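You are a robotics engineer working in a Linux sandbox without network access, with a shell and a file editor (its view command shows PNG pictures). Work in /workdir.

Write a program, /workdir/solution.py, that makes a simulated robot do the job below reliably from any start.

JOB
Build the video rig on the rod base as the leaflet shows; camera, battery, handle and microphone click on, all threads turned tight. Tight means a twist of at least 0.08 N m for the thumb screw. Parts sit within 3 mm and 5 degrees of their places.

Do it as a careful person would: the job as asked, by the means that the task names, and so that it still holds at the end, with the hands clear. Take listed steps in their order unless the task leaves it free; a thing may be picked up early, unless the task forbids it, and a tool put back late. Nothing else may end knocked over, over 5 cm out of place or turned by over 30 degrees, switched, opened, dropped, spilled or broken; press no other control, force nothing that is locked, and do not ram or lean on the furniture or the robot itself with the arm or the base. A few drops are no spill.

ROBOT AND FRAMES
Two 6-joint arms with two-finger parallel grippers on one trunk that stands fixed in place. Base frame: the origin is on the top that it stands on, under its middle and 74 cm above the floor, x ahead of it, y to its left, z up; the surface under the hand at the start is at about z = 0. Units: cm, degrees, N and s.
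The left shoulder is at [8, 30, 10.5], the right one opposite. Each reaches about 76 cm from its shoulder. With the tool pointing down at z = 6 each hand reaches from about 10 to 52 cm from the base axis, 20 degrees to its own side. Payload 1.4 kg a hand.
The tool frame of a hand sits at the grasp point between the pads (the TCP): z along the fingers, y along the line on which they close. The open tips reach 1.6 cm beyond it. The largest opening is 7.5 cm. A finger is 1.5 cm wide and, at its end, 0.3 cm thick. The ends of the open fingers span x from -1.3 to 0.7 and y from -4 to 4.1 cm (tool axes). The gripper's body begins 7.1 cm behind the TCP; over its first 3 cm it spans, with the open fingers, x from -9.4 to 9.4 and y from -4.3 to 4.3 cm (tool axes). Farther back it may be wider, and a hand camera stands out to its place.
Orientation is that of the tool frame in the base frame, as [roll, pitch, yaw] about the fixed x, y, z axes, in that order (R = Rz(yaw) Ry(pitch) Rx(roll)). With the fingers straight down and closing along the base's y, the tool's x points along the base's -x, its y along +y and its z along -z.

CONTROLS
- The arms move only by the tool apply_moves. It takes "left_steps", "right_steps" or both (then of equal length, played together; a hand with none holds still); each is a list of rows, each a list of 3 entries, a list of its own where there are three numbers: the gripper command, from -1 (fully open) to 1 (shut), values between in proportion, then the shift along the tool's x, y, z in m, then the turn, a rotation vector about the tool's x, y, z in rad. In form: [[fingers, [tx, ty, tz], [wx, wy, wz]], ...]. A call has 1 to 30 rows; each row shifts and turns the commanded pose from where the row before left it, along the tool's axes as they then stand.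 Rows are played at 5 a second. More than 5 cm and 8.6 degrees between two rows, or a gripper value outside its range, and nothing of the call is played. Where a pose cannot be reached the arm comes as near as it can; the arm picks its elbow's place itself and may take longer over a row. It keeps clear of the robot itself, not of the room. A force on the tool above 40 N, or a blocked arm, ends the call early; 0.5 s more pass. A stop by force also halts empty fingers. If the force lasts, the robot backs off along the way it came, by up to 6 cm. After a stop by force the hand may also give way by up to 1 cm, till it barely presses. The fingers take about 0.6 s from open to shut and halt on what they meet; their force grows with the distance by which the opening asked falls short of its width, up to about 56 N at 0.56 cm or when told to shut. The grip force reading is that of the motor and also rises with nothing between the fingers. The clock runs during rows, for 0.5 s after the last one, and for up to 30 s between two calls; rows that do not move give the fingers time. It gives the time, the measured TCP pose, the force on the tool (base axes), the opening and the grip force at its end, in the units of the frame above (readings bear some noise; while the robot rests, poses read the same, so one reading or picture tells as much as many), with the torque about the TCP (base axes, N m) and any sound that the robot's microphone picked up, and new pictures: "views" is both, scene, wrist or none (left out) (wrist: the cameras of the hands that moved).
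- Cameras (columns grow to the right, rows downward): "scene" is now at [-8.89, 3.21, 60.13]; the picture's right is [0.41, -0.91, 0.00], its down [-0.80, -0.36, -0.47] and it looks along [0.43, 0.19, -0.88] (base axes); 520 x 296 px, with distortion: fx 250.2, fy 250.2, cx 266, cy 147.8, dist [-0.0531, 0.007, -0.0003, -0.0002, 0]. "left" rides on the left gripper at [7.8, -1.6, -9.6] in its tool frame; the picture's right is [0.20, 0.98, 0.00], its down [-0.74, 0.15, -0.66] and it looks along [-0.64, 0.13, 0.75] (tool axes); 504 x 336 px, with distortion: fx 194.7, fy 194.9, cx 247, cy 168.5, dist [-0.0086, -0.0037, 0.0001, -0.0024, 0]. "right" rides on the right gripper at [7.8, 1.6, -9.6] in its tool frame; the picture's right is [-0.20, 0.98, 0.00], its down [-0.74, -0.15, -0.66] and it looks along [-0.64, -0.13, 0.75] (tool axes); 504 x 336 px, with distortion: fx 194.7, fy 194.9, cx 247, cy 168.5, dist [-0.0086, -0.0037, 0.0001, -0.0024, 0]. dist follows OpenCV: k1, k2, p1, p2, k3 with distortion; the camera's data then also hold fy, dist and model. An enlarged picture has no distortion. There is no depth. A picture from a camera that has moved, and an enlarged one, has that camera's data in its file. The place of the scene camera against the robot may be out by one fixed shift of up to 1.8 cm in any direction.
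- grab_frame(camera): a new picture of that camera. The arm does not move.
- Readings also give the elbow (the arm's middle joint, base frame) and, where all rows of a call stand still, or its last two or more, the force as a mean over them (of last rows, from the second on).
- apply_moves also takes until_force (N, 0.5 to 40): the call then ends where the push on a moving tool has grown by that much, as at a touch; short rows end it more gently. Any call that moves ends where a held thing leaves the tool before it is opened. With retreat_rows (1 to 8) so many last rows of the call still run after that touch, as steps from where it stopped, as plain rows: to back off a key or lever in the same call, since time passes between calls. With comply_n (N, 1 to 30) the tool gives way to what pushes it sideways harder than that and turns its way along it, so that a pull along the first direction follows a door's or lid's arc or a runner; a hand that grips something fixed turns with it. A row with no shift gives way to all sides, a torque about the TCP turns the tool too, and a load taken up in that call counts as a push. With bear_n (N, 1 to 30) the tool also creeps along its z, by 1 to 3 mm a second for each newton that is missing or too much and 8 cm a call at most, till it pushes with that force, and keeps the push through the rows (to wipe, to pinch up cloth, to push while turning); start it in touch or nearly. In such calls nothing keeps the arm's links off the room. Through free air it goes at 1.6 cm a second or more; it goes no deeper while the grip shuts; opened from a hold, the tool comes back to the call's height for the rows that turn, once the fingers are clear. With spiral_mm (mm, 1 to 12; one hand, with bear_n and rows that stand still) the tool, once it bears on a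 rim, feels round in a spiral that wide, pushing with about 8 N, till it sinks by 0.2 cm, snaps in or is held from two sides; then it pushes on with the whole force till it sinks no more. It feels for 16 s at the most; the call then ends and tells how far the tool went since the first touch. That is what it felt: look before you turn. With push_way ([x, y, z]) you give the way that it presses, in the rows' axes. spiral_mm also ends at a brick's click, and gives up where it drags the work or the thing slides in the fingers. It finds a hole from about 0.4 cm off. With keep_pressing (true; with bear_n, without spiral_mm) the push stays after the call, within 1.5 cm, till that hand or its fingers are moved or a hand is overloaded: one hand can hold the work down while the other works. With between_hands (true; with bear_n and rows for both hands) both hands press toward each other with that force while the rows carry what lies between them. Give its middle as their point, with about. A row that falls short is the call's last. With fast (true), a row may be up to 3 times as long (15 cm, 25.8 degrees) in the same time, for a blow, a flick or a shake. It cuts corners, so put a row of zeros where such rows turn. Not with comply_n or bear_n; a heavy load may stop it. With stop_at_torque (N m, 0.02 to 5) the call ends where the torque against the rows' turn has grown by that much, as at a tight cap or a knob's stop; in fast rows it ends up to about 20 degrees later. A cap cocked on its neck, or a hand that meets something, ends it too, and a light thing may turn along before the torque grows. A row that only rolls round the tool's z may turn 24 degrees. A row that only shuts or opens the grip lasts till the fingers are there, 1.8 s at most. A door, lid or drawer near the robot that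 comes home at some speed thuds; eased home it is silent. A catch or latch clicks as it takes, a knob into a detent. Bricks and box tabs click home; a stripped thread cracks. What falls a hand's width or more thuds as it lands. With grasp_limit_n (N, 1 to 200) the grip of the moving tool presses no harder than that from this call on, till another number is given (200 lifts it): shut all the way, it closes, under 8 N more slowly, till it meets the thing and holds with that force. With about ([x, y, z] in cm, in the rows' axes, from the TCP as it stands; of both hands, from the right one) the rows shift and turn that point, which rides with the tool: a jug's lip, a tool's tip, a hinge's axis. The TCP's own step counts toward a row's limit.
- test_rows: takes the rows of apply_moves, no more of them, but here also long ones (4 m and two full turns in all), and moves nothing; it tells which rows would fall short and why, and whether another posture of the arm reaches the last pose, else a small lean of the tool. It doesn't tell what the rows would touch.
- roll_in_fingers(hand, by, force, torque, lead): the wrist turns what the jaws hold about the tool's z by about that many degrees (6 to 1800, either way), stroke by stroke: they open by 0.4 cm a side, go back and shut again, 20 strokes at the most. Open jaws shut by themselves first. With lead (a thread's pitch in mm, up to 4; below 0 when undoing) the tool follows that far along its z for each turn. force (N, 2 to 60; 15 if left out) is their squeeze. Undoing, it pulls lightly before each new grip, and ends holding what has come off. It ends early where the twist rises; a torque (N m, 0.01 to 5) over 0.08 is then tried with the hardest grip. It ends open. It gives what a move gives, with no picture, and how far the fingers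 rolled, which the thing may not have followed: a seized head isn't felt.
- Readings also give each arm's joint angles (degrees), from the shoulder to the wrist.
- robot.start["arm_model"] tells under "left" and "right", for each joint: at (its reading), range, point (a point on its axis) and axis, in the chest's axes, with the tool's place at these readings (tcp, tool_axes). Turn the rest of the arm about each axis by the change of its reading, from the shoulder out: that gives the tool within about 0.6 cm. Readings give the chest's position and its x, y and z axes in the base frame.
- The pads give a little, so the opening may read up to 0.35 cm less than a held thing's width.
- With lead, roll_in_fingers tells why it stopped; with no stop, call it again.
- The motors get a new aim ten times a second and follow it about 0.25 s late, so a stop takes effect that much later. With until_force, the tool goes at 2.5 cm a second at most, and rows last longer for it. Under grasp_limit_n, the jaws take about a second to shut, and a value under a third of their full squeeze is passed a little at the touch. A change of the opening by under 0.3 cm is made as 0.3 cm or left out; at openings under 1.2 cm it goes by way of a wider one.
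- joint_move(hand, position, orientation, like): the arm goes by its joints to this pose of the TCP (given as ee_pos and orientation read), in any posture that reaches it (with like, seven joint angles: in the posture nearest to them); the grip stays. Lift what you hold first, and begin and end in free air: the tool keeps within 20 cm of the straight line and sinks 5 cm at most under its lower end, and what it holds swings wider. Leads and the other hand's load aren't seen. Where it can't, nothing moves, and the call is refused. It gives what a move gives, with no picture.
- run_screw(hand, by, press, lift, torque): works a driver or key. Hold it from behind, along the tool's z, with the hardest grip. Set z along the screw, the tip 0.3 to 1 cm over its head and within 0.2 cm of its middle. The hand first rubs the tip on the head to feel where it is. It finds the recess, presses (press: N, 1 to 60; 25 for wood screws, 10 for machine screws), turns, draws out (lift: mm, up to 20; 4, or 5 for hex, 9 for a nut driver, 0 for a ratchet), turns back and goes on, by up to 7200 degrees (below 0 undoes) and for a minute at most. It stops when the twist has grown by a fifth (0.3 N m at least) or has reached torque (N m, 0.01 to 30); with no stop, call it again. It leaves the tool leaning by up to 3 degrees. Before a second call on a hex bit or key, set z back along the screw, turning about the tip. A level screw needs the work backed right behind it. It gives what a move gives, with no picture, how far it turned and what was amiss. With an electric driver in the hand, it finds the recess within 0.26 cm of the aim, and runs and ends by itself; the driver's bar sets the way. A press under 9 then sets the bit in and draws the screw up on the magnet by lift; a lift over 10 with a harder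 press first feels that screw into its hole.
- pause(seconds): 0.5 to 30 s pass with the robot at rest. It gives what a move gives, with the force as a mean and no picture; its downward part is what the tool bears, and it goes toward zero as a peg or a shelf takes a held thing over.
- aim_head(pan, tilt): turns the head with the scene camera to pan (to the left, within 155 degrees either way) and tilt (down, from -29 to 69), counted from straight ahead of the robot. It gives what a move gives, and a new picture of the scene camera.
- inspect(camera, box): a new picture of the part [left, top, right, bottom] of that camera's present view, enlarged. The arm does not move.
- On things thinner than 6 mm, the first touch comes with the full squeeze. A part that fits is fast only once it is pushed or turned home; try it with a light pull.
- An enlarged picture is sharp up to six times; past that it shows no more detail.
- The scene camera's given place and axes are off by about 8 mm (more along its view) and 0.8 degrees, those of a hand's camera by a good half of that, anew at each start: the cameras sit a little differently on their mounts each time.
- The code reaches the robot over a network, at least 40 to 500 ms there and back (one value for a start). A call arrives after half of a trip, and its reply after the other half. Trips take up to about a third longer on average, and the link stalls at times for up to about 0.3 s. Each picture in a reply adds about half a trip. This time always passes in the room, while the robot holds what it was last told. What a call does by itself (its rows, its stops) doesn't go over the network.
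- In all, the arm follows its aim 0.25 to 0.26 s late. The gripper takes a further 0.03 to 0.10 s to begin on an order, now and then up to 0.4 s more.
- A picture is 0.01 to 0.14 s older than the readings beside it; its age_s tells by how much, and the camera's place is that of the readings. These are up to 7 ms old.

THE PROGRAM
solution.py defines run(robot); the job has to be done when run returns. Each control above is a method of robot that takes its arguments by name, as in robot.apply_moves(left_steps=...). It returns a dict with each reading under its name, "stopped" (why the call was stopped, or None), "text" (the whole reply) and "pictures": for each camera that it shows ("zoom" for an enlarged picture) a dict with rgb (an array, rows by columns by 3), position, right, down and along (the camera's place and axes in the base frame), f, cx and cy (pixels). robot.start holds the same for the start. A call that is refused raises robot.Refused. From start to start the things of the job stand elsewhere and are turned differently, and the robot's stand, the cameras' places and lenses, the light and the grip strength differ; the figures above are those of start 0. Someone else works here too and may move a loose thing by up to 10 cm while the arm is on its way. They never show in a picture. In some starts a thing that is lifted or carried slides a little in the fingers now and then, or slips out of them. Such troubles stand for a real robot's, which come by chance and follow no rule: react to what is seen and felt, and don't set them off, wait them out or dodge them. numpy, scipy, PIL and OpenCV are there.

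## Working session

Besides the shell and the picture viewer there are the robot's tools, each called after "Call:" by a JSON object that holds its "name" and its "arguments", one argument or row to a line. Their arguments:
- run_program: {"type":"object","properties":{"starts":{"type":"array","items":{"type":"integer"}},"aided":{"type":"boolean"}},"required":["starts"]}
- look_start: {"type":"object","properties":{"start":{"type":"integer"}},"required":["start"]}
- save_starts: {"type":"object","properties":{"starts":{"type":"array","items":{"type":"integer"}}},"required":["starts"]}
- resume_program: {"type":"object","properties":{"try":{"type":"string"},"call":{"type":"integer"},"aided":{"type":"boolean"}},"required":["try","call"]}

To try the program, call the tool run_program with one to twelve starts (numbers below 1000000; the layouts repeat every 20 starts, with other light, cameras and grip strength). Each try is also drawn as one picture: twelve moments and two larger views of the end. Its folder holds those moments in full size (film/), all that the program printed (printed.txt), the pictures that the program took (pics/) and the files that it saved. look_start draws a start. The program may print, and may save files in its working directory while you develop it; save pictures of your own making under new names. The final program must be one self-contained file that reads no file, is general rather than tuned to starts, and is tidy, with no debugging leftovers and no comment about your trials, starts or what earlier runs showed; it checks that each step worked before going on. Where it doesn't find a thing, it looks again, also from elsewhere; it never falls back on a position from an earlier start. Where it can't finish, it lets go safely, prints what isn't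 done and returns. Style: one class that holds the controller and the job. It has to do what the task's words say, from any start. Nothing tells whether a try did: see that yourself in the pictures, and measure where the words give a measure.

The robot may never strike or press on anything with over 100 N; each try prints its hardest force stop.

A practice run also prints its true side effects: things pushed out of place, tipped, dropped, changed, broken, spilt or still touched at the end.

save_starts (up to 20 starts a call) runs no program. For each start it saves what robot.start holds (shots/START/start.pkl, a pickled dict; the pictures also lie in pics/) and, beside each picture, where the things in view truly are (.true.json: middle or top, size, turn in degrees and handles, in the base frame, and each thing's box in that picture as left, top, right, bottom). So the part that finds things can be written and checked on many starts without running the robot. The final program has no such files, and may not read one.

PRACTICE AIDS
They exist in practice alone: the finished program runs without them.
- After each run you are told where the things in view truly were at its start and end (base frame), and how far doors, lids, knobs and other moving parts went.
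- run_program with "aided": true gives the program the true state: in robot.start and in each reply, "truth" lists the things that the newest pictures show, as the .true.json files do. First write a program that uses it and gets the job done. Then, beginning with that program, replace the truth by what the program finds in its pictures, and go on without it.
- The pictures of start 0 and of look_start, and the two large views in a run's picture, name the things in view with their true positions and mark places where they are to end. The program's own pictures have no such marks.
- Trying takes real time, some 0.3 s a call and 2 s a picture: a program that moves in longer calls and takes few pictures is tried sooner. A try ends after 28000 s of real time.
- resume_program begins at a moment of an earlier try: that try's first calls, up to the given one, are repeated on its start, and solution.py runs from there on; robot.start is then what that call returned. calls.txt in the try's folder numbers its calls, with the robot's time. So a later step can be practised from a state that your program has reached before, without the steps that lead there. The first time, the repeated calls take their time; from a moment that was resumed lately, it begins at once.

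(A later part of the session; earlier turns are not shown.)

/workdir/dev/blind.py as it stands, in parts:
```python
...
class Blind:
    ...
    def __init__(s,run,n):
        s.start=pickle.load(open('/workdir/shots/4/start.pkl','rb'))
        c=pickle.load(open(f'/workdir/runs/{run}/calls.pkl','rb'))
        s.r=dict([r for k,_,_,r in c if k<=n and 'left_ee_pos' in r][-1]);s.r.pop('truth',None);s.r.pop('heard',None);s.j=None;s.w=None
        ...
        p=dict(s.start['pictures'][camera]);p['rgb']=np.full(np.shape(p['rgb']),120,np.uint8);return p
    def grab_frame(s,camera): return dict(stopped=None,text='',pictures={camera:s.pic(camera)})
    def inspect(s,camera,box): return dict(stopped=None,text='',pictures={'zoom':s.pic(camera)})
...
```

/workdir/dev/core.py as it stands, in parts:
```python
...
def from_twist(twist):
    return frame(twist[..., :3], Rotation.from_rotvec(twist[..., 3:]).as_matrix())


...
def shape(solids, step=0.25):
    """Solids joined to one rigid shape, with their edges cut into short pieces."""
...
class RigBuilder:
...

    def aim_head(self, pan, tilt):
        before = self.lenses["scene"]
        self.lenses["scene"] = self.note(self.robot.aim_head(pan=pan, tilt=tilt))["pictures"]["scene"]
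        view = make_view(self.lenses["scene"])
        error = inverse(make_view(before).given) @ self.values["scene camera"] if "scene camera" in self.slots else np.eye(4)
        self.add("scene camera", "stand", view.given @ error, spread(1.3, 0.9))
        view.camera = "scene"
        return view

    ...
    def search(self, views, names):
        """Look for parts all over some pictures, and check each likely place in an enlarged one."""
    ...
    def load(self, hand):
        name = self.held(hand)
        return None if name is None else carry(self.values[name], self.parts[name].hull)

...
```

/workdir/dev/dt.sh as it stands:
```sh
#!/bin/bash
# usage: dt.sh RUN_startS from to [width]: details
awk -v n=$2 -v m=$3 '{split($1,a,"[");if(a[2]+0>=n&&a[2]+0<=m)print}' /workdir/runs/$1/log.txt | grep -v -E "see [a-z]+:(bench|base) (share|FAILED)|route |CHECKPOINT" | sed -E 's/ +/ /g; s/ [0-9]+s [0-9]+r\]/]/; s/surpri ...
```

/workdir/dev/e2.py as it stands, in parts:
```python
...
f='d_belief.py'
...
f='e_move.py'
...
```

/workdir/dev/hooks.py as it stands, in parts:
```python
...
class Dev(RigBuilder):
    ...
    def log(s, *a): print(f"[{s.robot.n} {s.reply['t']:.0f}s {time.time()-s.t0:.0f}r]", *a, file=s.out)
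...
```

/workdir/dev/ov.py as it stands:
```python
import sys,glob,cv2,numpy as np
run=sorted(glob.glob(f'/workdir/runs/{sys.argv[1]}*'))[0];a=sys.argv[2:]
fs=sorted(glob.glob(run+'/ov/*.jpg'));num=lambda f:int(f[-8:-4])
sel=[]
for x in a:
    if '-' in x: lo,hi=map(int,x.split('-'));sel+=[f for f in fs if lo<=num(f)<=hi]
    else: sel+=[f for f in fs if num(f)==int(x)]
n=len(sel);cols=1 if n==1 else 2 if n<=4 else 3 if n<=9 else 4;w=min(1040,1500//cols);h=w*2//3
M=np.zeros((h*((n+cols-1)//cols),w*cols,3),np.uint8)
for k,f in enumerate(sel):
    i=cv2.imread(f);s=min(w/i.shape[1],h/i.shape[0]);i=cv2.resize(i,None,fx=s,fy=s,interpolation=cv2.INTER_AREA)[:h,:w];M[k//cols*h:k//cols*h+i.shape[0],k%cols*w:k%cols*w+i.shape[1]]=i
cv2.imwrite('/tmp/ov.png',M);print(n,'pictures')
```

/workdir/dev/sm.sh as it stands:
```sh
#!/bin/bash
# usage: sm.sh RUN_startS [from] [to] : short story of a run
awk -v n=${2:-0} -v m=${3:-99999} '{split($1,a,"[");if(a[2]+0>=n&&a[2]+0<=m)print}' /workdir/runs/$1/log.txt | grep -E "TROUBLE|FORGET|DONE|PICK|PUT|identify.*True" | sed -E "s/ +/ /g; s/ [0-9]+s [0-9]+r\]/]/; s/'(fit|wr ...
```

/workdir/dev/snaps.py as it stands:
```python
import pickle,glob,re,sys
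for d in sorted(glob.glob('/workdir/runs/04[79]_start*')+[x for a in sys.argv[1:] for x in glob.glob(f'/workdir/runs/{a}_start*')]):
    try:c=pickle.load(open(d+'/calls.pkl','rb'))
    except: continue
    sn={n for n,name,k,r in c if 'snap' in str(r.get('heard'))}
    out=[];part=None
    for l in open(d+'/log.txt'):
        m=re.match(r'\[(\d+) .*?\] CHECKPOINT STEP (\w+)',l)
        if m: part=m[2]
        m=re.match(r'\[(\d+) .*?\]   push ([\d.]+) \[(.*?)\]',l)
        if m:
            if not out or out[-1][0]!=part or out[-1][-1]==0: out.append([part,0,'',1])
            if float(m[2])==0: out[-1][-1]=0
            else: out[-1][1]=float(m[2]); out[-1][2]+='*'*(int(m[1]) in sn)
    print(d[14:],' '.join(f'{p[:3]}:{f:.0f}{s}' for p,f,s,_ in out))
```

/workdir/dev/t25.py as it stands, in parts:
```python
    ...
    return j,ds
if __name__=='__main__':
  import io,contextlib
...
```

View /workdir/runs/049_start12/film.png

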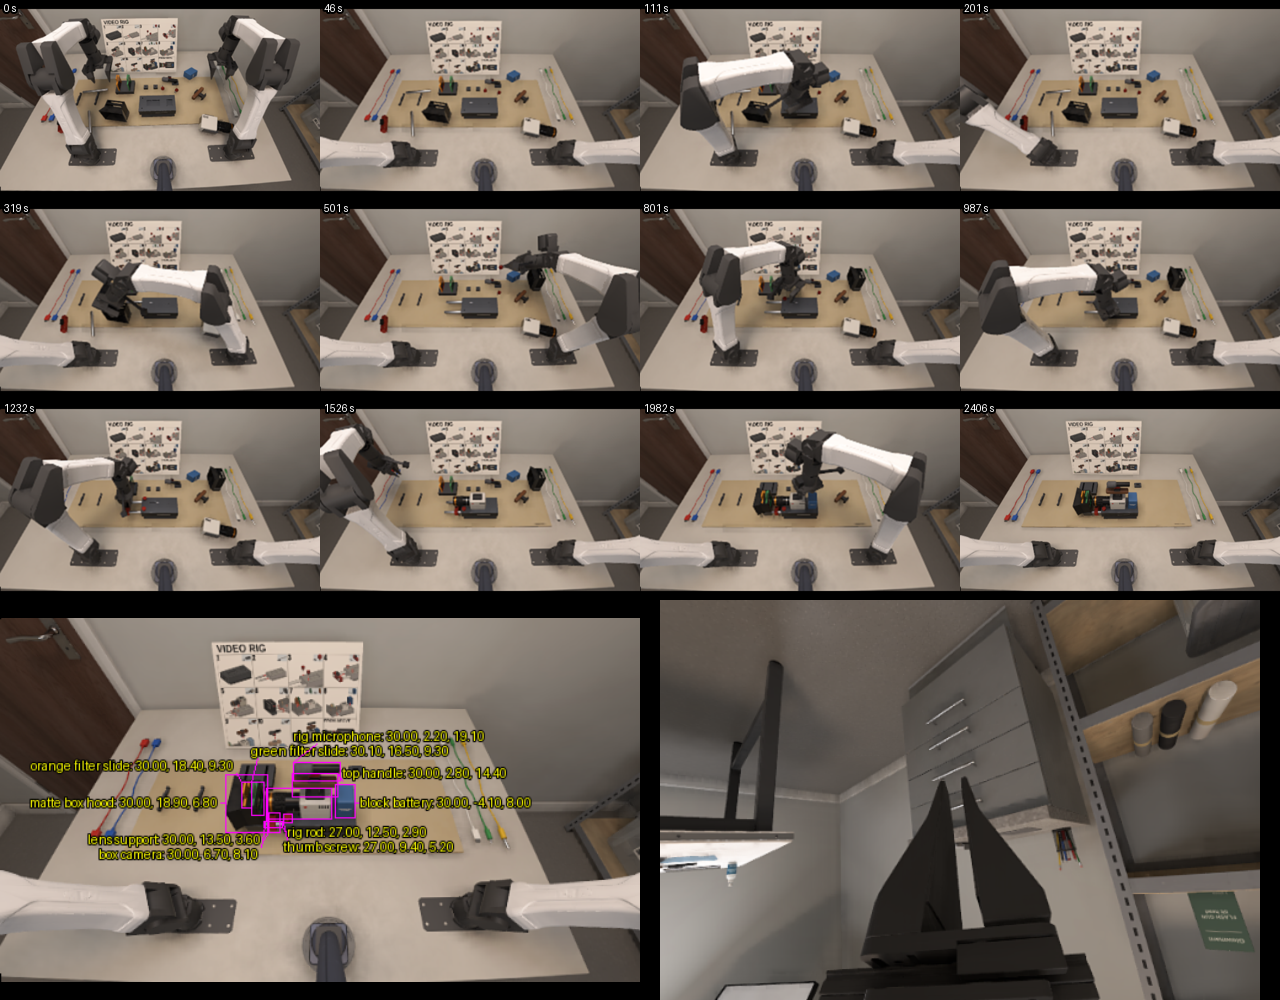

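```bash
cd /workdir/dev; python3 - <<'EOF'
import pickle,glob
for d in sorted(glob.glob('/workdir/runs/04[579]_start*')):
    try:c=pickle.load(open(d+'/calls.pkl','rb'))
    except: continue
    last={}
    for n,name,k,r in c:
        for t in r.get('truth') or []:
            if 'centre' in t: last[t['name']]=t
    if last.get('top handle',{}).get('centre',[0,0,0])[2]<10: continue
    print(d[14:],sum('snap' in str(r.get('heard')) for n,name,k,r in c),[(k[-6:],last[k]['yaw']) for k in ('top handle','rig microphone','block battery','lens support','green filter slide','orange filter slide')], last['rig microphone']['centre'])
print(last['top handle'])
EOF
ls ../runs/049_start12/pics | tail -5; ls ../shots/0 ../shots/0/pics
```

```text
045_start3 3 [('handle', -91.0), ('ophone', 90.0), ('attery', -91.0), ('upport', 88.0), (' slide', -101.0), (' slide', -91.0)] [30.2, -6.8, 19.1]
045_start5 3 [('handle', -91.0), ('ophone', 87.0), ('attery', -89.0), ('upport', 90.0), (' slide', -91.0), (' slide', -91.0)] [30.2, 7.8, 18.9]
047_start0 4 [('handle', -89.0), ('ophone', -89.0), ('attery', -90.0), ('upport', 90.0), (' slide', -92.0), (' slide', -92.0)] [25.0, 7.2, 19.1]
047_start11 3 [('handle', 90.0), ('ophone', -90.0), ('attery', -90.0), ('upport', -91.0), (' slide', -91.0), (' slide', -91.0)] [30.1, -7.8, 19.1]
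047_start2 3 [('handle', 90.0), ('ophone', -88.0), ('attery', -90.0), ('upport', -90.0), (' slide', -90.0), (' slide', -90.0)] [30.0, 7.2, 19.1]
047_start4 3 [('handle', 90.0), ('ophone', -89.0), ('attery', -90.0), ('upport', -90.0), (' slide', -90.0), (' slide', -90.0)] [30.0, 2.2, 19.1]
047_start5 4 [('handle', -90.0), ('ophone', -89.0), ('attery', -89.0), ('upport', 90.0), (' slide', -90.0), (' slide', -90.0)] [30.0, 12.1, 19.1]
047_start6 4 [('handle', -90.0), ('ophone', -90.0), ('attery', -90.0), ('upport', 89.0), (' slide', -91.0), (' slide', -91.0)] [30.0, -7.8, 19.1]
047_start8 4 [('handle', -91.0), ('ophone', -89.0), ('attery', -91.0), ('upport', 89.0), (' slide', -92.0), (' slide', -92.0)] [30.2, -7.9, 19.1]
047_start9 4 [('handle', -90.0), ('ophone', -90.0), ('attery', -90.0), ('upport', -90.0), (' slide', -91.0), (' slide', -91.0)] [30.0, -7.8, 19.1]
049_start1 4 [('handle', -90.0), ('ophone', -90.0), ('attery', -90.0), ('upport', 90.0), (' slide', -90.0), (' slide', -90.0)] [30.0, 7.2, 19.1]
049_start12 3 [('handle', 90.0), ('ophone', -90.0), ('attery', -90.0), ('upport', 90.0), (' slide', -90.0), (' slide', -90.0)] [30.0, 2.2, 19.1]
049_start14 3 [('handle', 89.0), ('ophone', -91.0), ('attery', 90.0), ('upport', -91.0), (' slide', -90.0), (' slide', -90.0)] [30.0, -27.8, 19.2]
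049_start15 3 [('handle', 90.0), ('ophone', -88.0), ('attery', -90.0), ('upport', -90.0), (' slide', -90.0), (' slide', -90.0)] [30.0, -2.8, 19.1]
049_start16 3 [('handle', 90.0), ('ophone', -90.0), ('attery', -90.0), ('upport', -90.0), (' slide', -90.0), (' slide', -90.0)] [30.0, 7.2, 19.1]
049_start17 3 [('handle', 90.0), ('ophone', -90.0), ('attery', -90.0), ('upport', -90.0), (' slide', -90.0), (' slide', -90.0)] [30.0, -2.7, 19.1]
049_start19 3 [('handle', 89.0), ('ophone', -88.0), ('attery', -90.0), ('upport', 90.0), (' slide', -90.0), (' slide', -90.0)] [30.0, 2.2, 19.1]
049_start3 4 [('handle', -90.0), ('ophone', -89.0), ('attery', -90.0), ('upport', 90.0), (' slide', -90.0), (' slide', -90.0)] [30.0, -7.8, 19.1]
049_start7 3 [('handle', 90.0), ('ophone', -89.0), ('attery', -90.0), ('upport', -90.0), (' slide', -90.0), (' slide', -90.0)] [30.0, -16.6, 19.7]
{'name': 'top handle', 'centre': [30.0, -17.2, 14.4], 'size': [9.6, 2.6, 6.0], 'yaw': 90.0, 'tilt': 0, 'foot_top_z': [11.5, 17.4]}
986_zoom.png
995_zoom.json
995_zoom.png
996_zoom.json
996_zoom.png
../shots/0:
pics
start.pkl

../shots/0/pics:
000_left.json
000_left.png
000_left.true.json
000_right.json
000_right.png
000_right.true.json
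000_scene.json
000_scene.png
000_scene.true.json
```

```bash
cd /workdir/dev; for s in 1 16 3 12; do echo == $s; grep -E "LEFT handle|DONE handle|see (left|right|scene):handle" ../runs/049_start$s/log.txt | awk '/LEFT handle/{f=1} f' | head -12 | cut -c1-70 | awk '{print $1,$4,$5}' | tr '\n' ';'; echo; done; ls ../runs/049_start1/pics | grep png | tail -42 | tr '\n' ' '
```

```text
== 1
[902 LEFT handle;[910 see left:handle;[910 see scene:handle;[921 see left:handle;[921 see scene:handle;[921 DONE handle;[970 see left:handle;[970 see scene:handle;[974 see left:handle;[974 see scene:handle;[985 see left:handle;[985 see scene:handle;
== 16
[826 LEFT handle;[836 see left:handle;[836 see scene:handle;[846 see left:handle;[846 see scene:handle;[846 DONE handle;[893 see left:handle;[893 see scene:handle;[897 see left:handle;[897 see scene:handle;[908 see left:handle;[908 see scene:handle;
== 3
[839 LEFT handle;[847 see right:handle;[847 see scene:handle;[858 see right:handle;[858 see scene:handle;[858 DONE handle;[904 see left:handle;[904 see scene:handle;[908 see left:handle;[908 see scene:handle;[915 see left:handle;[915 see scene:handle;
== 12
[867 LEFT handle;[877 see left:handle;[877 see scene:handle;[888 see left:handle;[888 see scene:handle;[888 DONE handle;[934 see left:handle;[934 see scene:handle;[938 see left:handle;[938 see scene:handle;[949 see left:handle;[949 see scene:handle;
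887_zoom.png 888_zoom.png 893_left.png 894_zoom.png 895_zoom.png 897_left.png 898_zoom.png 899_zoom.png 910_left.png 911_zoom.png 912_zoom.png 915_left.png 916_zoom.png 917_zoom.png 927_left.png 928_zoom.png 929_zoom.png 932_zoom.png 933_zoom.png 937_zoom.png 939_zoom.png 947_zoom.png 948_zoom.png 950_right.png 951_zoom.png 952_zoom.png 954_right.png 955_zoom.png 956_zoom.png 967_right.png 968_zoom.png 969_zoom.png 975_left.png 976_zoom.png 977_zoom.png 986_left.png 987_zoom.png 988_zoom.png 991_zoom.png 992_zoom.png 996_zoom.png 998_zoom.png 
```

```bash
cd /workdir/dev; ls ../runs/049_start16/pics | grep png | awk -F_ '$1>805 && $1<860' | tr '\n' ' '; python3 - <<'EOF'
import cv2,numpy as np,glob
def g(s,n):
    im=cv2.imread(glob.glob(f'/workdir/runs/049_start{s}/pics/{n}_*.png')[0]);im=np.uint8(255*(im/255)**.55)
    im=cv2.resize(im,(756,504) if im.shape[0]>300 else (756,430),interpolation=cv2.INTER_CUBIC);return np.pad(im,((0,504-len(im)),(0,0),(0,0)))
import os
fs=[int(f.split('_')[0]) for f in os.listdir('/workdir/runs/049_start16/pics') if f.endswith('zoom.png')]
fs=sorted(f for f in fs if 825<f<850);print(fs)
cv2.imwrite('/tmp/h.png',np.vstack([np.hstack([g(1,916),g(1,917)]),np.hstack([g(16,fs[-4]),g(16,fs[-3])])]))
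EOF
```

```text
809_zoom.png 810_zoom.png 814_right.png 815_zoom.png 816_zoom.png 818_right.png 819_zoom.png 820_zoom.png 831_right.png 832_zoom.png 833_zoom.png 837_right.png 838_zoom.png 839_zoom.png 848_right.png 849_zoom.png 850_zoom.png 853_zoom.png 854_zoom.png 858_zoom.png [832, 833, 838, 839, 849]
```

View /tmp/h.png

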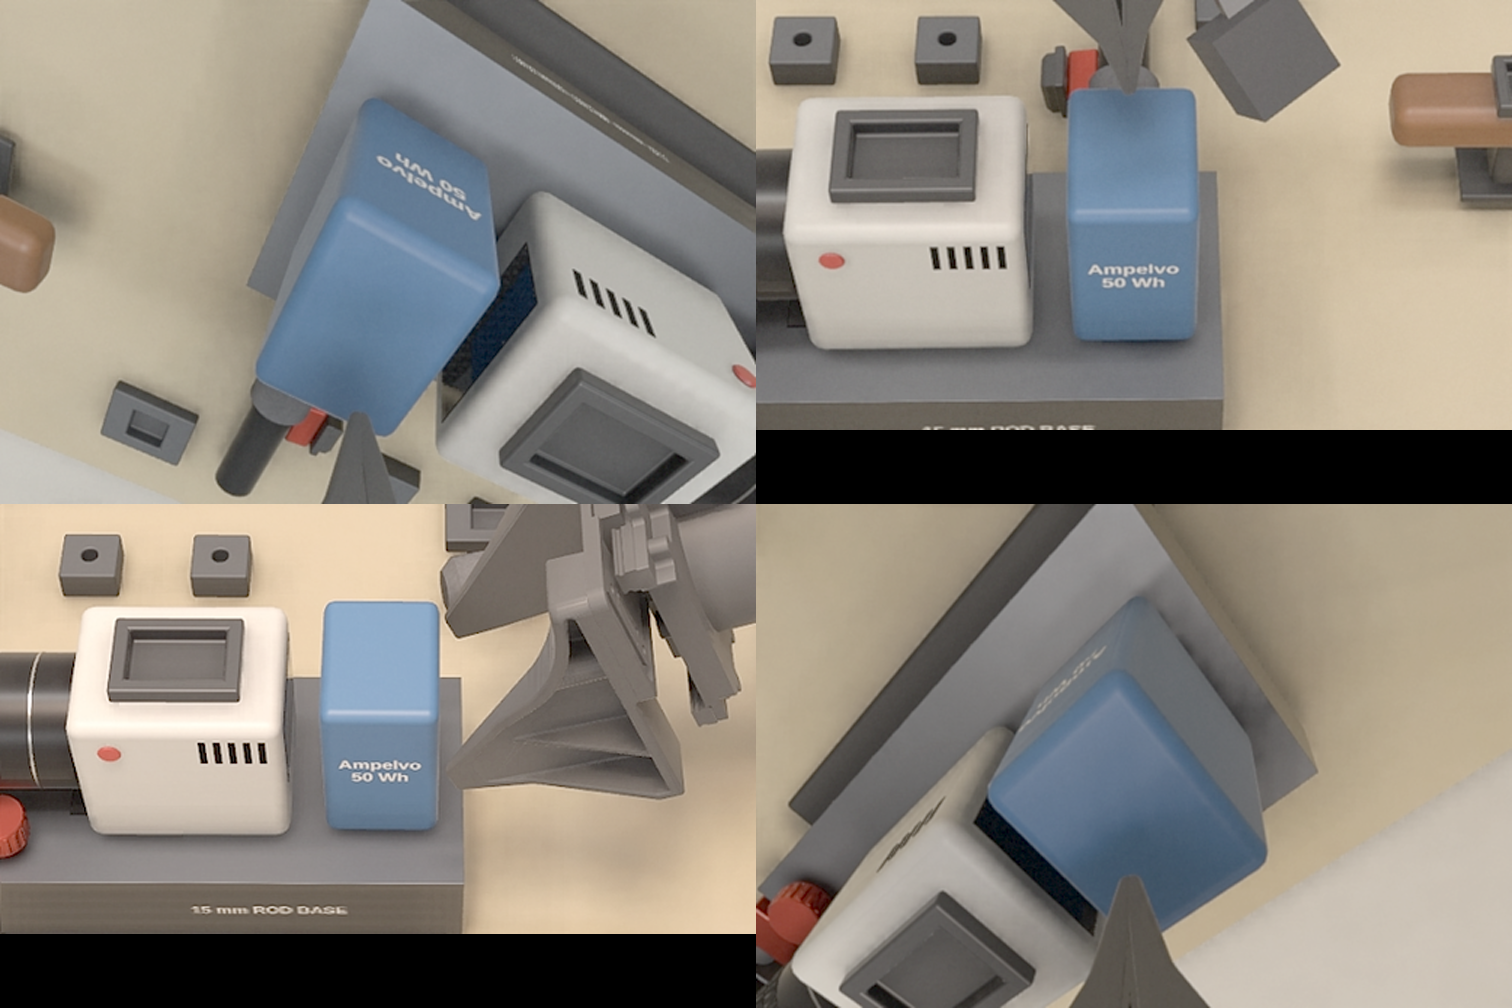

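```bash
cd /workdir/dev; cat > pp.py <<'EOF'
# pp.py RUN:k ... : the program's pictures by the dev call number
import cv2,numpy as np,glob,sys,pickle,os
def pics(run):
    c=pickle.load(open(f'/workdir/runs/{run}/calls.pkl','rb'))
    ns=[n for n,name,k,r in c if name in('inspect','grab_frame','aim_head')]
    fs=sorted((f for f in glob.glob(f'/workdir/runs/{run}/pics/*.png') if not os.path.basename(f).startswith('000')),key=lambda f:int(os.path.basename(f).split('_')[0]))
    return list(zip(ns,fs))
if __name__=='__main__':
    out=[]
    for a in sys.argv[1:]:
        run,n=a.split(':');n,_,k=n.partition('.')
        L=[f for m,f in pics(run) if m>=int(n)];f=L[int(k or 0)];im=cv2.imread(f);im=np.uint8(255*(im/255)**.55)
        im=cv2.resize(im,(630,420) if im.shape[0]>300 else (630,359),interpolation=cv2.INTER_CUBIC);im=np.pad(im,((0,420-len(im)),(0,0),(0,0)))
        cv2.putText(im,a+' '+os.path.basename(f),(4,16),0,.5,(0,0,255),1);out.append(im)
    out+=[0*out[0]]*(len(out)%2)
    cv2.imwrite('/tmp/h.png',np.vstack([np.hstack(out[i:i+2]) for i in range(0,len(out),2)]))
EOF
python3 pp.py 049_start1:920 049_start1:921 049_start16:845 049_start16:846
```

```text
(no output)
```

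View /tmp/h.png

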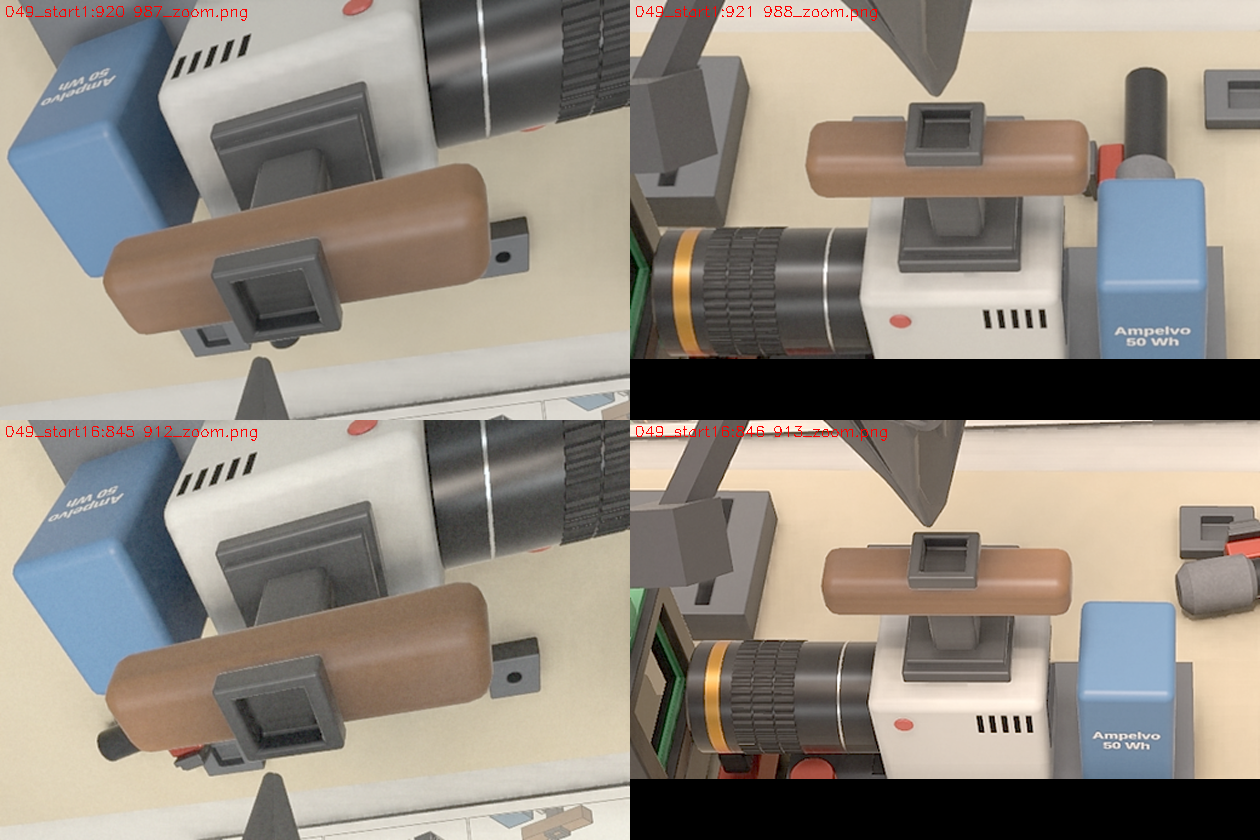

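```bash
cd /workdir/dev; python3 - <<'EOF'
import pickle,glob,re,numpy as np
from core import *
np.set_printoptions(suppress=True,precision=2)
for d in sorted(glob.glob('/workdir/runs/04[79]_start*')):
    try:c=pickle.load(open(d+'/calls.pkl','rb'))
    except: continue
    first={};last={}
    for n,name,k,r in c:
        for t in r.get('truth') or []:
            if 'centre' in t: last[t['name']]=t;first.setdefault(t['name'],t)
    L=open(d+'/log.txt').read()
    m=re.search(r'identify handle \[.*?\] True \[(.*?)\]',L)
    T=from_twist(np.array(m[1].split(),float));h=first['top handle']
    yawy=np.degrees(np.arctan2(T[1,1],T[0,1]));yawz=np.degrees(np.arctan2(T[1,2],T[0,2]))
    print(d[14:],'truth',h['centre'],h['yaw'],h['tilt'],'| my up in part',T[2,:3],'y dir %.0f z dir %.0f'%(yawy,yawz),'| end',last['top handle']['yaw'] if last['top handle']['centre'][2]>10 else None, '| bat',first['block battery']['yaw'],first['block battery']['tilt'])
EOF
```

```text
047_start0 truth [44.6, -15.3, 2.1] -174.0 91 | my up in part [-1.    0.01 -0.03] y dir -174 z dir 96 | end -89.0 | bat -144.0 90
047_start1 truth [37.0, -13.0, 3.8] -90.0 0 | my up in part [-0.04 -0.    1.  ] y dir -90 z dir 180 | end None | bat -71.0 90
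047_start10 truth [42.7, -51.4, 2.1] -138.0 91 | my up in part [-1.   -0.   -0.01] y dir -138 z dir 132 | end None | bat -178.0 90
047_start11 truth [37.2, -37.3, 2.1] -90.0 91 | my up in part [-1.   -0.01 -0.03] y dir -89 z dir -179 | end 90.0 | bat -124.0 90
047_start12 truth [36.4, -21.2, 2.1] 136.0 91 | my up in part [-1.    0.   -0.02] y dir 136 z dir 46 | end None | bat 0.0 84
047_start2 truth [43.4, -19.0, 2.1] -39.0 91 | my up in part [-1.   -0.01 -0.03] y dir -38 z dir -128 | end 90.0 | bat 0.0 91
047_start4 truth [46.7, -13.8, 2.1] 172.0 91 | my up in part [-1.    0.01 -0.04] y dir 172 z dir 82 | end 90.0 | bat 169.0 90
047_start5 truth [37.0, -8.0, 3.8] -90.0 0 | my up in part [-0.03 -0.    1.  ] y dir -90 z dir 180 | end -90.0 | bat 179.0 90
047_start6 truth [37.2, -26.9, 2.1] -119.0 91 | my up in part [-1.    0.01 -0.03] y dir -118 z dir 152 | end -90.0 | bat 167.0 90
047_start7 truth [41.0, -41.9, 2.1] 38.0 91 | my up in part [-1.    0.    0.04] y dir 38 z dir -52 | end None | bat -91.0 90
047_start8 truth [37.0, -28.0, 3.8] -90.0 0 | my up in part [-0.02  0.01  1.  ] y dir -90 z dir 162 | end -91.0 | bat 0.0 99
047_start9 truth [38.1, -31.4, 2.1] -170.0 91 | my up in part [-1.    0.01 -0.03] y dir -170 z dir 100 | end -90.0 | bat 0.0 99
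049_start1 truth [37.0, -13.0, 3.8] -90.0 0 | my up in part [-0.01 -0.    1.  ] y dir -90 z dir 180 | end -90.0 | bat -71.0 90
049_start10 truth [42.7, -51.4, 2.1] -138.0 91 | my up in part [-1.    0.01 -0.01] y dir -138 z dir 132 | end None | bat -178.0 90
049_start12 truth [36.4, -21.2, 2.1] 136.0 91 | my up in part [-1.    0.01 -0.03] y dir 136 z dir 46 | end 90.0 | bat 0.0 84
049_start13 truth [36.3, -33.9, 1.9] -12.0 99 | my up in part [-0.99 -0.06 -0.15] y dir -12 z dir -103 | end None | bat -167.0 90
049_start14 truth [42.1, -56.7, 2.1] -179.0 91 | my up in part [-1.    0.01 -0.03] y dir -179 z dir 91 | end 89.0 | bat -160.0 90
049_start15 truth [40.1, -23.8, 2.1] -13.0 91 | my up in part [-1.   -0.01 -0.03] y dir -13 z dir -103 | end 90.0 | bat -168.0 90
049_start16 truth [44.7, -18.0, 2.1] 96.0 91 | my up in part [-1.   -0.   -0.05] y dir 95 z dir 5 | end 90.0 | bat -100.0 90
049_start17 truth [51.1, -22.9, 2.0] -90.0 90 | my up in part [-1.  0.  0.] y dir -90 z dir -180 | end 90.0 | bat -107.0 90
049_start18 truth [45.1, -41.3, 2.1] -169.0 91 | my up in part [-1.    0.   -0.03] y dir -169 z dir 101 | end None | bat 176.0 90
049_start19 truth [46.6, -29.0, 2.1] 66.0 91 | my up in part [-1.    0.01 -0.  ] y dir 66 z dir -24 | end 89.0 | bat -90.0 0
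049_start3 truth [45.5, -40.9, 2.1] -160.0 91 | my up in part [-1.    0.   -0.04] y dir -160 z dir 110 | end -90.0 | bat -136.0 90
049_start7 truth [41.0, -41.9, 2.1] 38.0 91 | my up in part [-1.   -0.    0.03] y dir 38 z dir -52 | end 90.0 | bat -91.0 90
```

```bash
cd /workdir/dev; python3 - <<'EOF'
import cv2,numpy as np
from pp import pics
out=[]
for run,n in (('049_start1',920),('049_start16',845),('049_start3',857),('049_start12',887),('049_start1',901),('049_start16',825)):
    f=[f for m,f in pics(run) if m>=n][0];im=cv2.imread(f).astype(np.float32)
    g=np.log(im+5).mean(2);d=cv2.GaussianBlur(g,(0,0),1.0)-cv2.GaussianBlur(g,(0,0),8)
    v=np.uint8((128+d*1500).clip(0,255));v=cv2.cvtColor(v,8)
    out.append(cv2.resize(np.uint8(.75*v+.25*im),(630,420)))
cv2.imwrite('/tmp/h.png',np.vstack([np.hstack(out[i:i+2]) for i in range(0,len(out),2)]))
EOF
```

```text
(no output)
```

View /tmp/h.png

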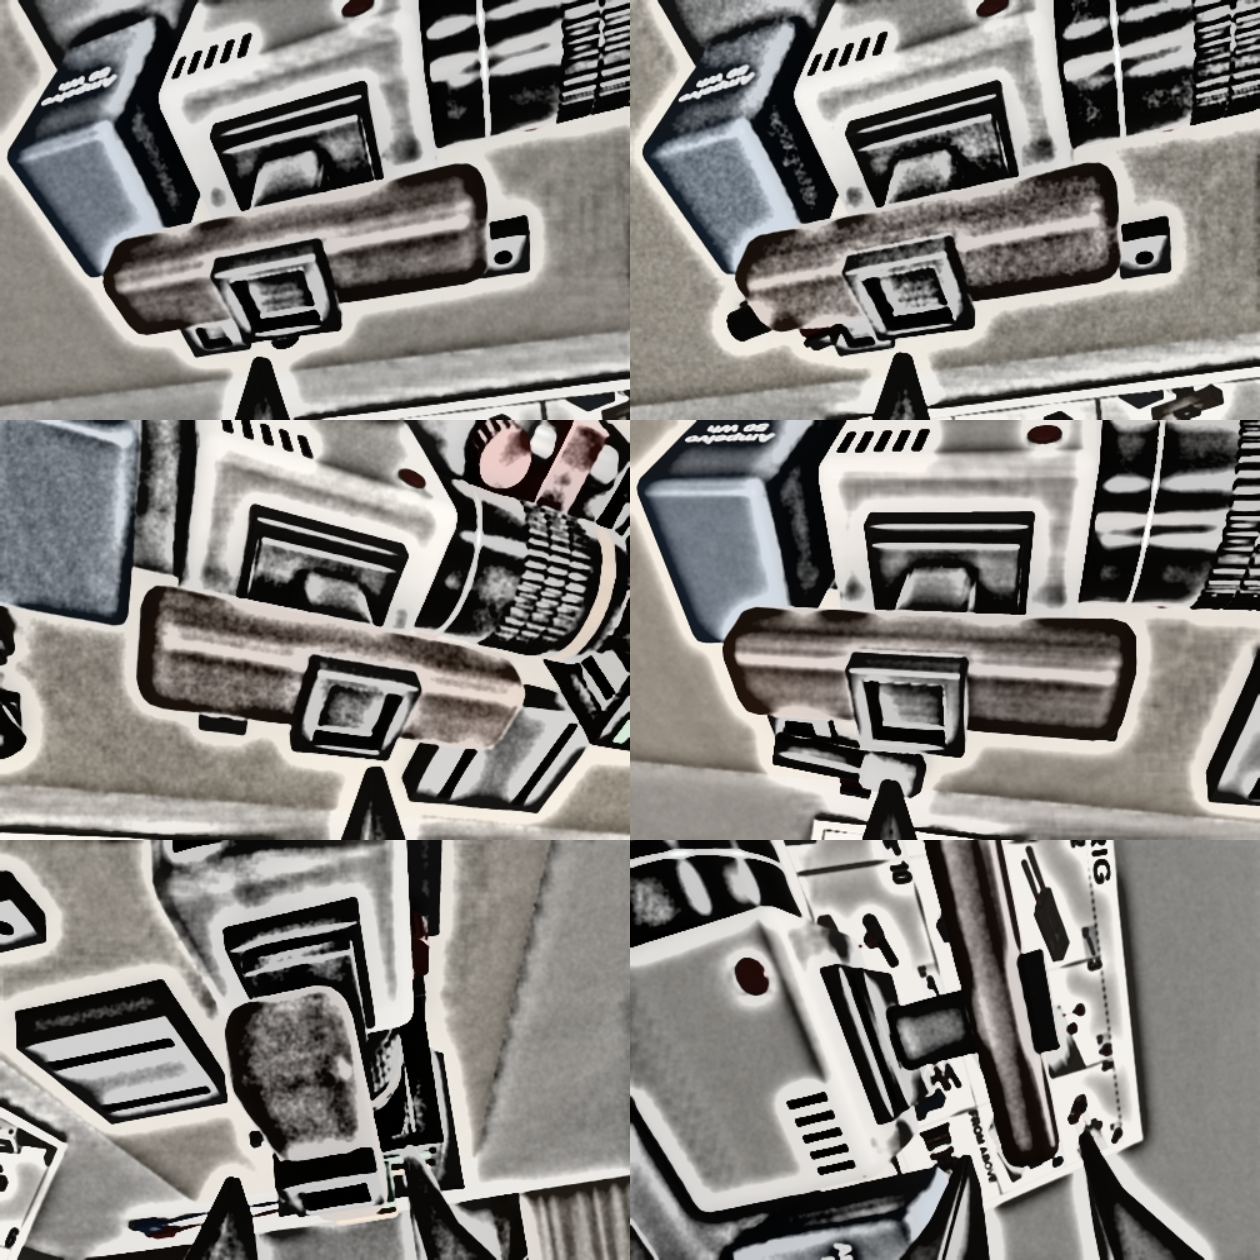

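```bash
cd /workdir/dev
grep -n "DONE battery" ../runs/049_start14/log.txt | cut -c1-60; python3 pp.py 049_start14:1130 049_start14:1131 049_start13:924 049_start13:931;  ./sm.sh 049_start13 560 945; ./dt.sh 049_start13 918 933 | grep -v "see "
```

```text
1605:[1131 2984s 3698r] DONE battery battery error 0.14 [([3
[573] PUT lens support left lens support
[602] DONE lens support lens support error 0.30 [([29.9, 13.3, 3.6], -90.0, 1)]
[606] PICK camera right w 4.8
[613] TROUBLE a move was stopped: stopped in row 6 (right hand): the force on the tool passed its limit at 46 N (the readings are from after the stop)
[624] PICK camera right w 4.8
[640] PICK camera left w 5.6
[658] PUT camera left camera
[696] DONE camera camera error 0.21 [([30.0, 6.7, 8.1], -90.0, 0)]
[700] PICK hood left w 6.34
[713] PUT hood left hood
[739] DONE hood hood error 0.32 [([30.0, 18.9, 6.8], -90.0, 1)]
[743] PICK green filter left w 0.6
[757] PUT green filter left green filter
[784] DONE green filter green filter error 0.32 [([30.0, 16.6, 9.3], -90.0, 1)]
[788] PICK orange filter left w 0.6
[803] PUT orange filter left orange filter
[829] DONE orange filter orange filter error 0.41 [([30.0, 18.4, 9.3], -90.0, 1)]
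[848] PICK battery right w 5.2
[867] PICK battery left w 4.0
[884] PUT battery left battery
[923] DONE battery battery error 0.15 [([30.0, -4.1, 8.0], -90.0, 0)]
[932] TROUBLE no way to bring the handle to its place ['fetch']
[944] TROUBLE no way to bring the handle to its place ['fetch']
[918] play left 6 {} lag [0.06 4.36 2.95 3.36 -2.3 0.79] F [0.5, -0.5, 14.9] w 0.0 ['heard: snap']
[918] push 14.0 [0.5, -0.5, 14.9] [-0.12 -5.72 13.31] [0.06 4.36 2.95 3.36 -2.3 0.79]
[919] push 0.0 [-1.2, 1.7, -1.8] [-0.08 -5.86 13.5] [-0.11 0.11 -0.34 0.21 -0.14 0.11]
[923] DONE battery battery error 0.15 [([30.0, -4.1, 8.0], -90.0, 0)]
[927] PLAN handle 1.0s FAIL
[932] VERIFY handle True [6.78 -33.72 2.2 1.46 1.28 -1.29] [([36.3, -34.0, 1.8], -10.0, 100)]
[932] PLAN handle 0.5s FAIL
[932] TROUBLE no way to bring the handle to its place ['fit', 'fit', 'fetch']
[932] RECOVER False
```

View /tmp/h.png

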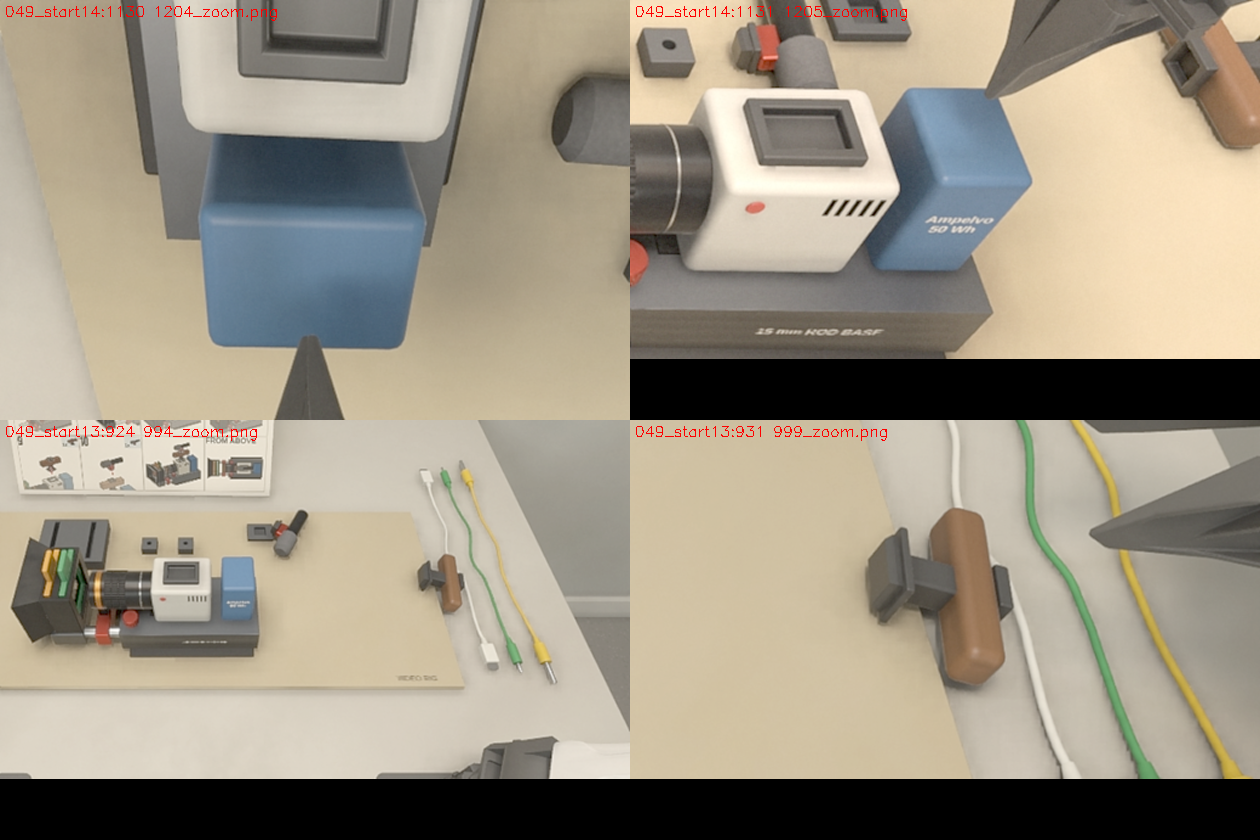

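```bash
cd /workdir/dev; python3 - <<'EOF'
import json
for t in json.load(open('/workdir/shots/13/pics/000_scene.true.json')) if isinstance(json.load(open('/workdir/shots/13/pics/000_scene.true.json')),list) else json.load(open('/workdir/shots/13/pics/000_scene.true.json'))['things']:
    if 'lead' in t['name'] or 'plug' in t['name']: print({k:v for k,v in t.items() if k!='box'})
EOF
./dt.sh 049_start13 606 626 200| cut -c1-200; python3 ov.py 049_start13 609-620
```

```text
{'name': 'white lead', 'centre': [42.0, -38.0, 0.3], 'corners': [[27.1, -38.0, 0.6], [27.1, -38.0, 0.6], [56.9, -38.0, 0.6], [56.9, -38.0, 0.6]], 'top_z': 0.6}
{'name': 'green lead', 'centre': [42.0, -41.5, 0.3], 'corners': [[27.1, -41.4, 0.6], [27.1, -41.4, 0.6], [56.9, -41.4, 0.6], [56.9, -41.4, 0.6]], 'top_z': 0.6}
{'name': 'yellow lead', 'centre': [42.0, -45.0, 0.3], 'corners': [[27.1, -45.1, 0.7], [27.1, -45.1, 0.7], [56.9, -45.1, 0.7], [56.9, -45.1, 0.7]], 'top_z': 0.7}
{'name': 'white plug', 'centre': [25.0, -38.0, 0.6], 'size': [1.7, 1.1, 4.7], 'yaw': -90.0, 'tilt': 90, 'foot_top_z': [0.0, 1.1]}
[606] PLAN camera 0.9s 21>rH l15:3.9
[606] PICK camera right w 4.8 grasp [0.84 5.77 3.13] [-0.93 0.26 0.25]
[607] play right 1 {} lag [-0.1 -0.04 0.09 0.17 -0.19 0.05] F [0.3, 0.0, 0.3] w 5.92 []
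[610] see right:camera share 0.98 n 327 sur 0.3 moved 0.03cm 0.2deg colour 0.89
[611] resync right None [-0.31 -1.14 -2.2 4.11 0.26 -0.21]
[612] see right:camera share 0.95 n 319 sur 8.2 moved 0.13cm 3.1deg colour 0.89 SLIP
[613] play right 11 {} lag [0. 0. 0. 0. 0. 0.] F [-1.4, -1.1, 6.0] w 5.92 ['stopped in row 6 (right hand): the force on the tool passed its limit at 46 N (the readings are from after the stop); the co
[613] TROUBLE a move was stopped: stopped in row 6 (right hand): the force on the tool passed its limit at 46 N (the readings are from after the stop); the commanded pose is now the measured one ['fit
[613] RECOVER False
[615] play right 1 {} lag [0.07 -0.33 -0.2 0.71 0.49 -0.1] F [-0.4, 0.1, 1.7] w 6.92 []
[616] resync right None [0.19 0.51 1.02 -1.18 0.2 -0.07]
[619] see right:camera share 1.00 n 376 sur 12.2 moved 0.08cm 2.9deg colour 0.90
[619] see scene:camera share 0.98 n 400 sur 0.7 moved 0.07cm 2.8deg colour 0.85
[620] see right:camera share 1.00 n 374 sur 1.1 moved 0.01cm 0.2deg colour 0.91
[620] VERIFY camera True [-11.18 -25.57 3.61 -1.27 -1.17 -1.27] [([22.9, -20.6, 3.6], 175.0, 90)]
[624] PLAN camera 1.1s 0>rH l15:4.3
[624] PICK camera right w 4.8 grasp [0.9 6. 3.35] [-1. -0. -0.]
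[625] play right 1 {} lag [-0.3 0.26 -0.26 -0.18 -0.22 -0.16] F [1.4, 2.0, -0.4] w 5.92 []
5 pictures
```

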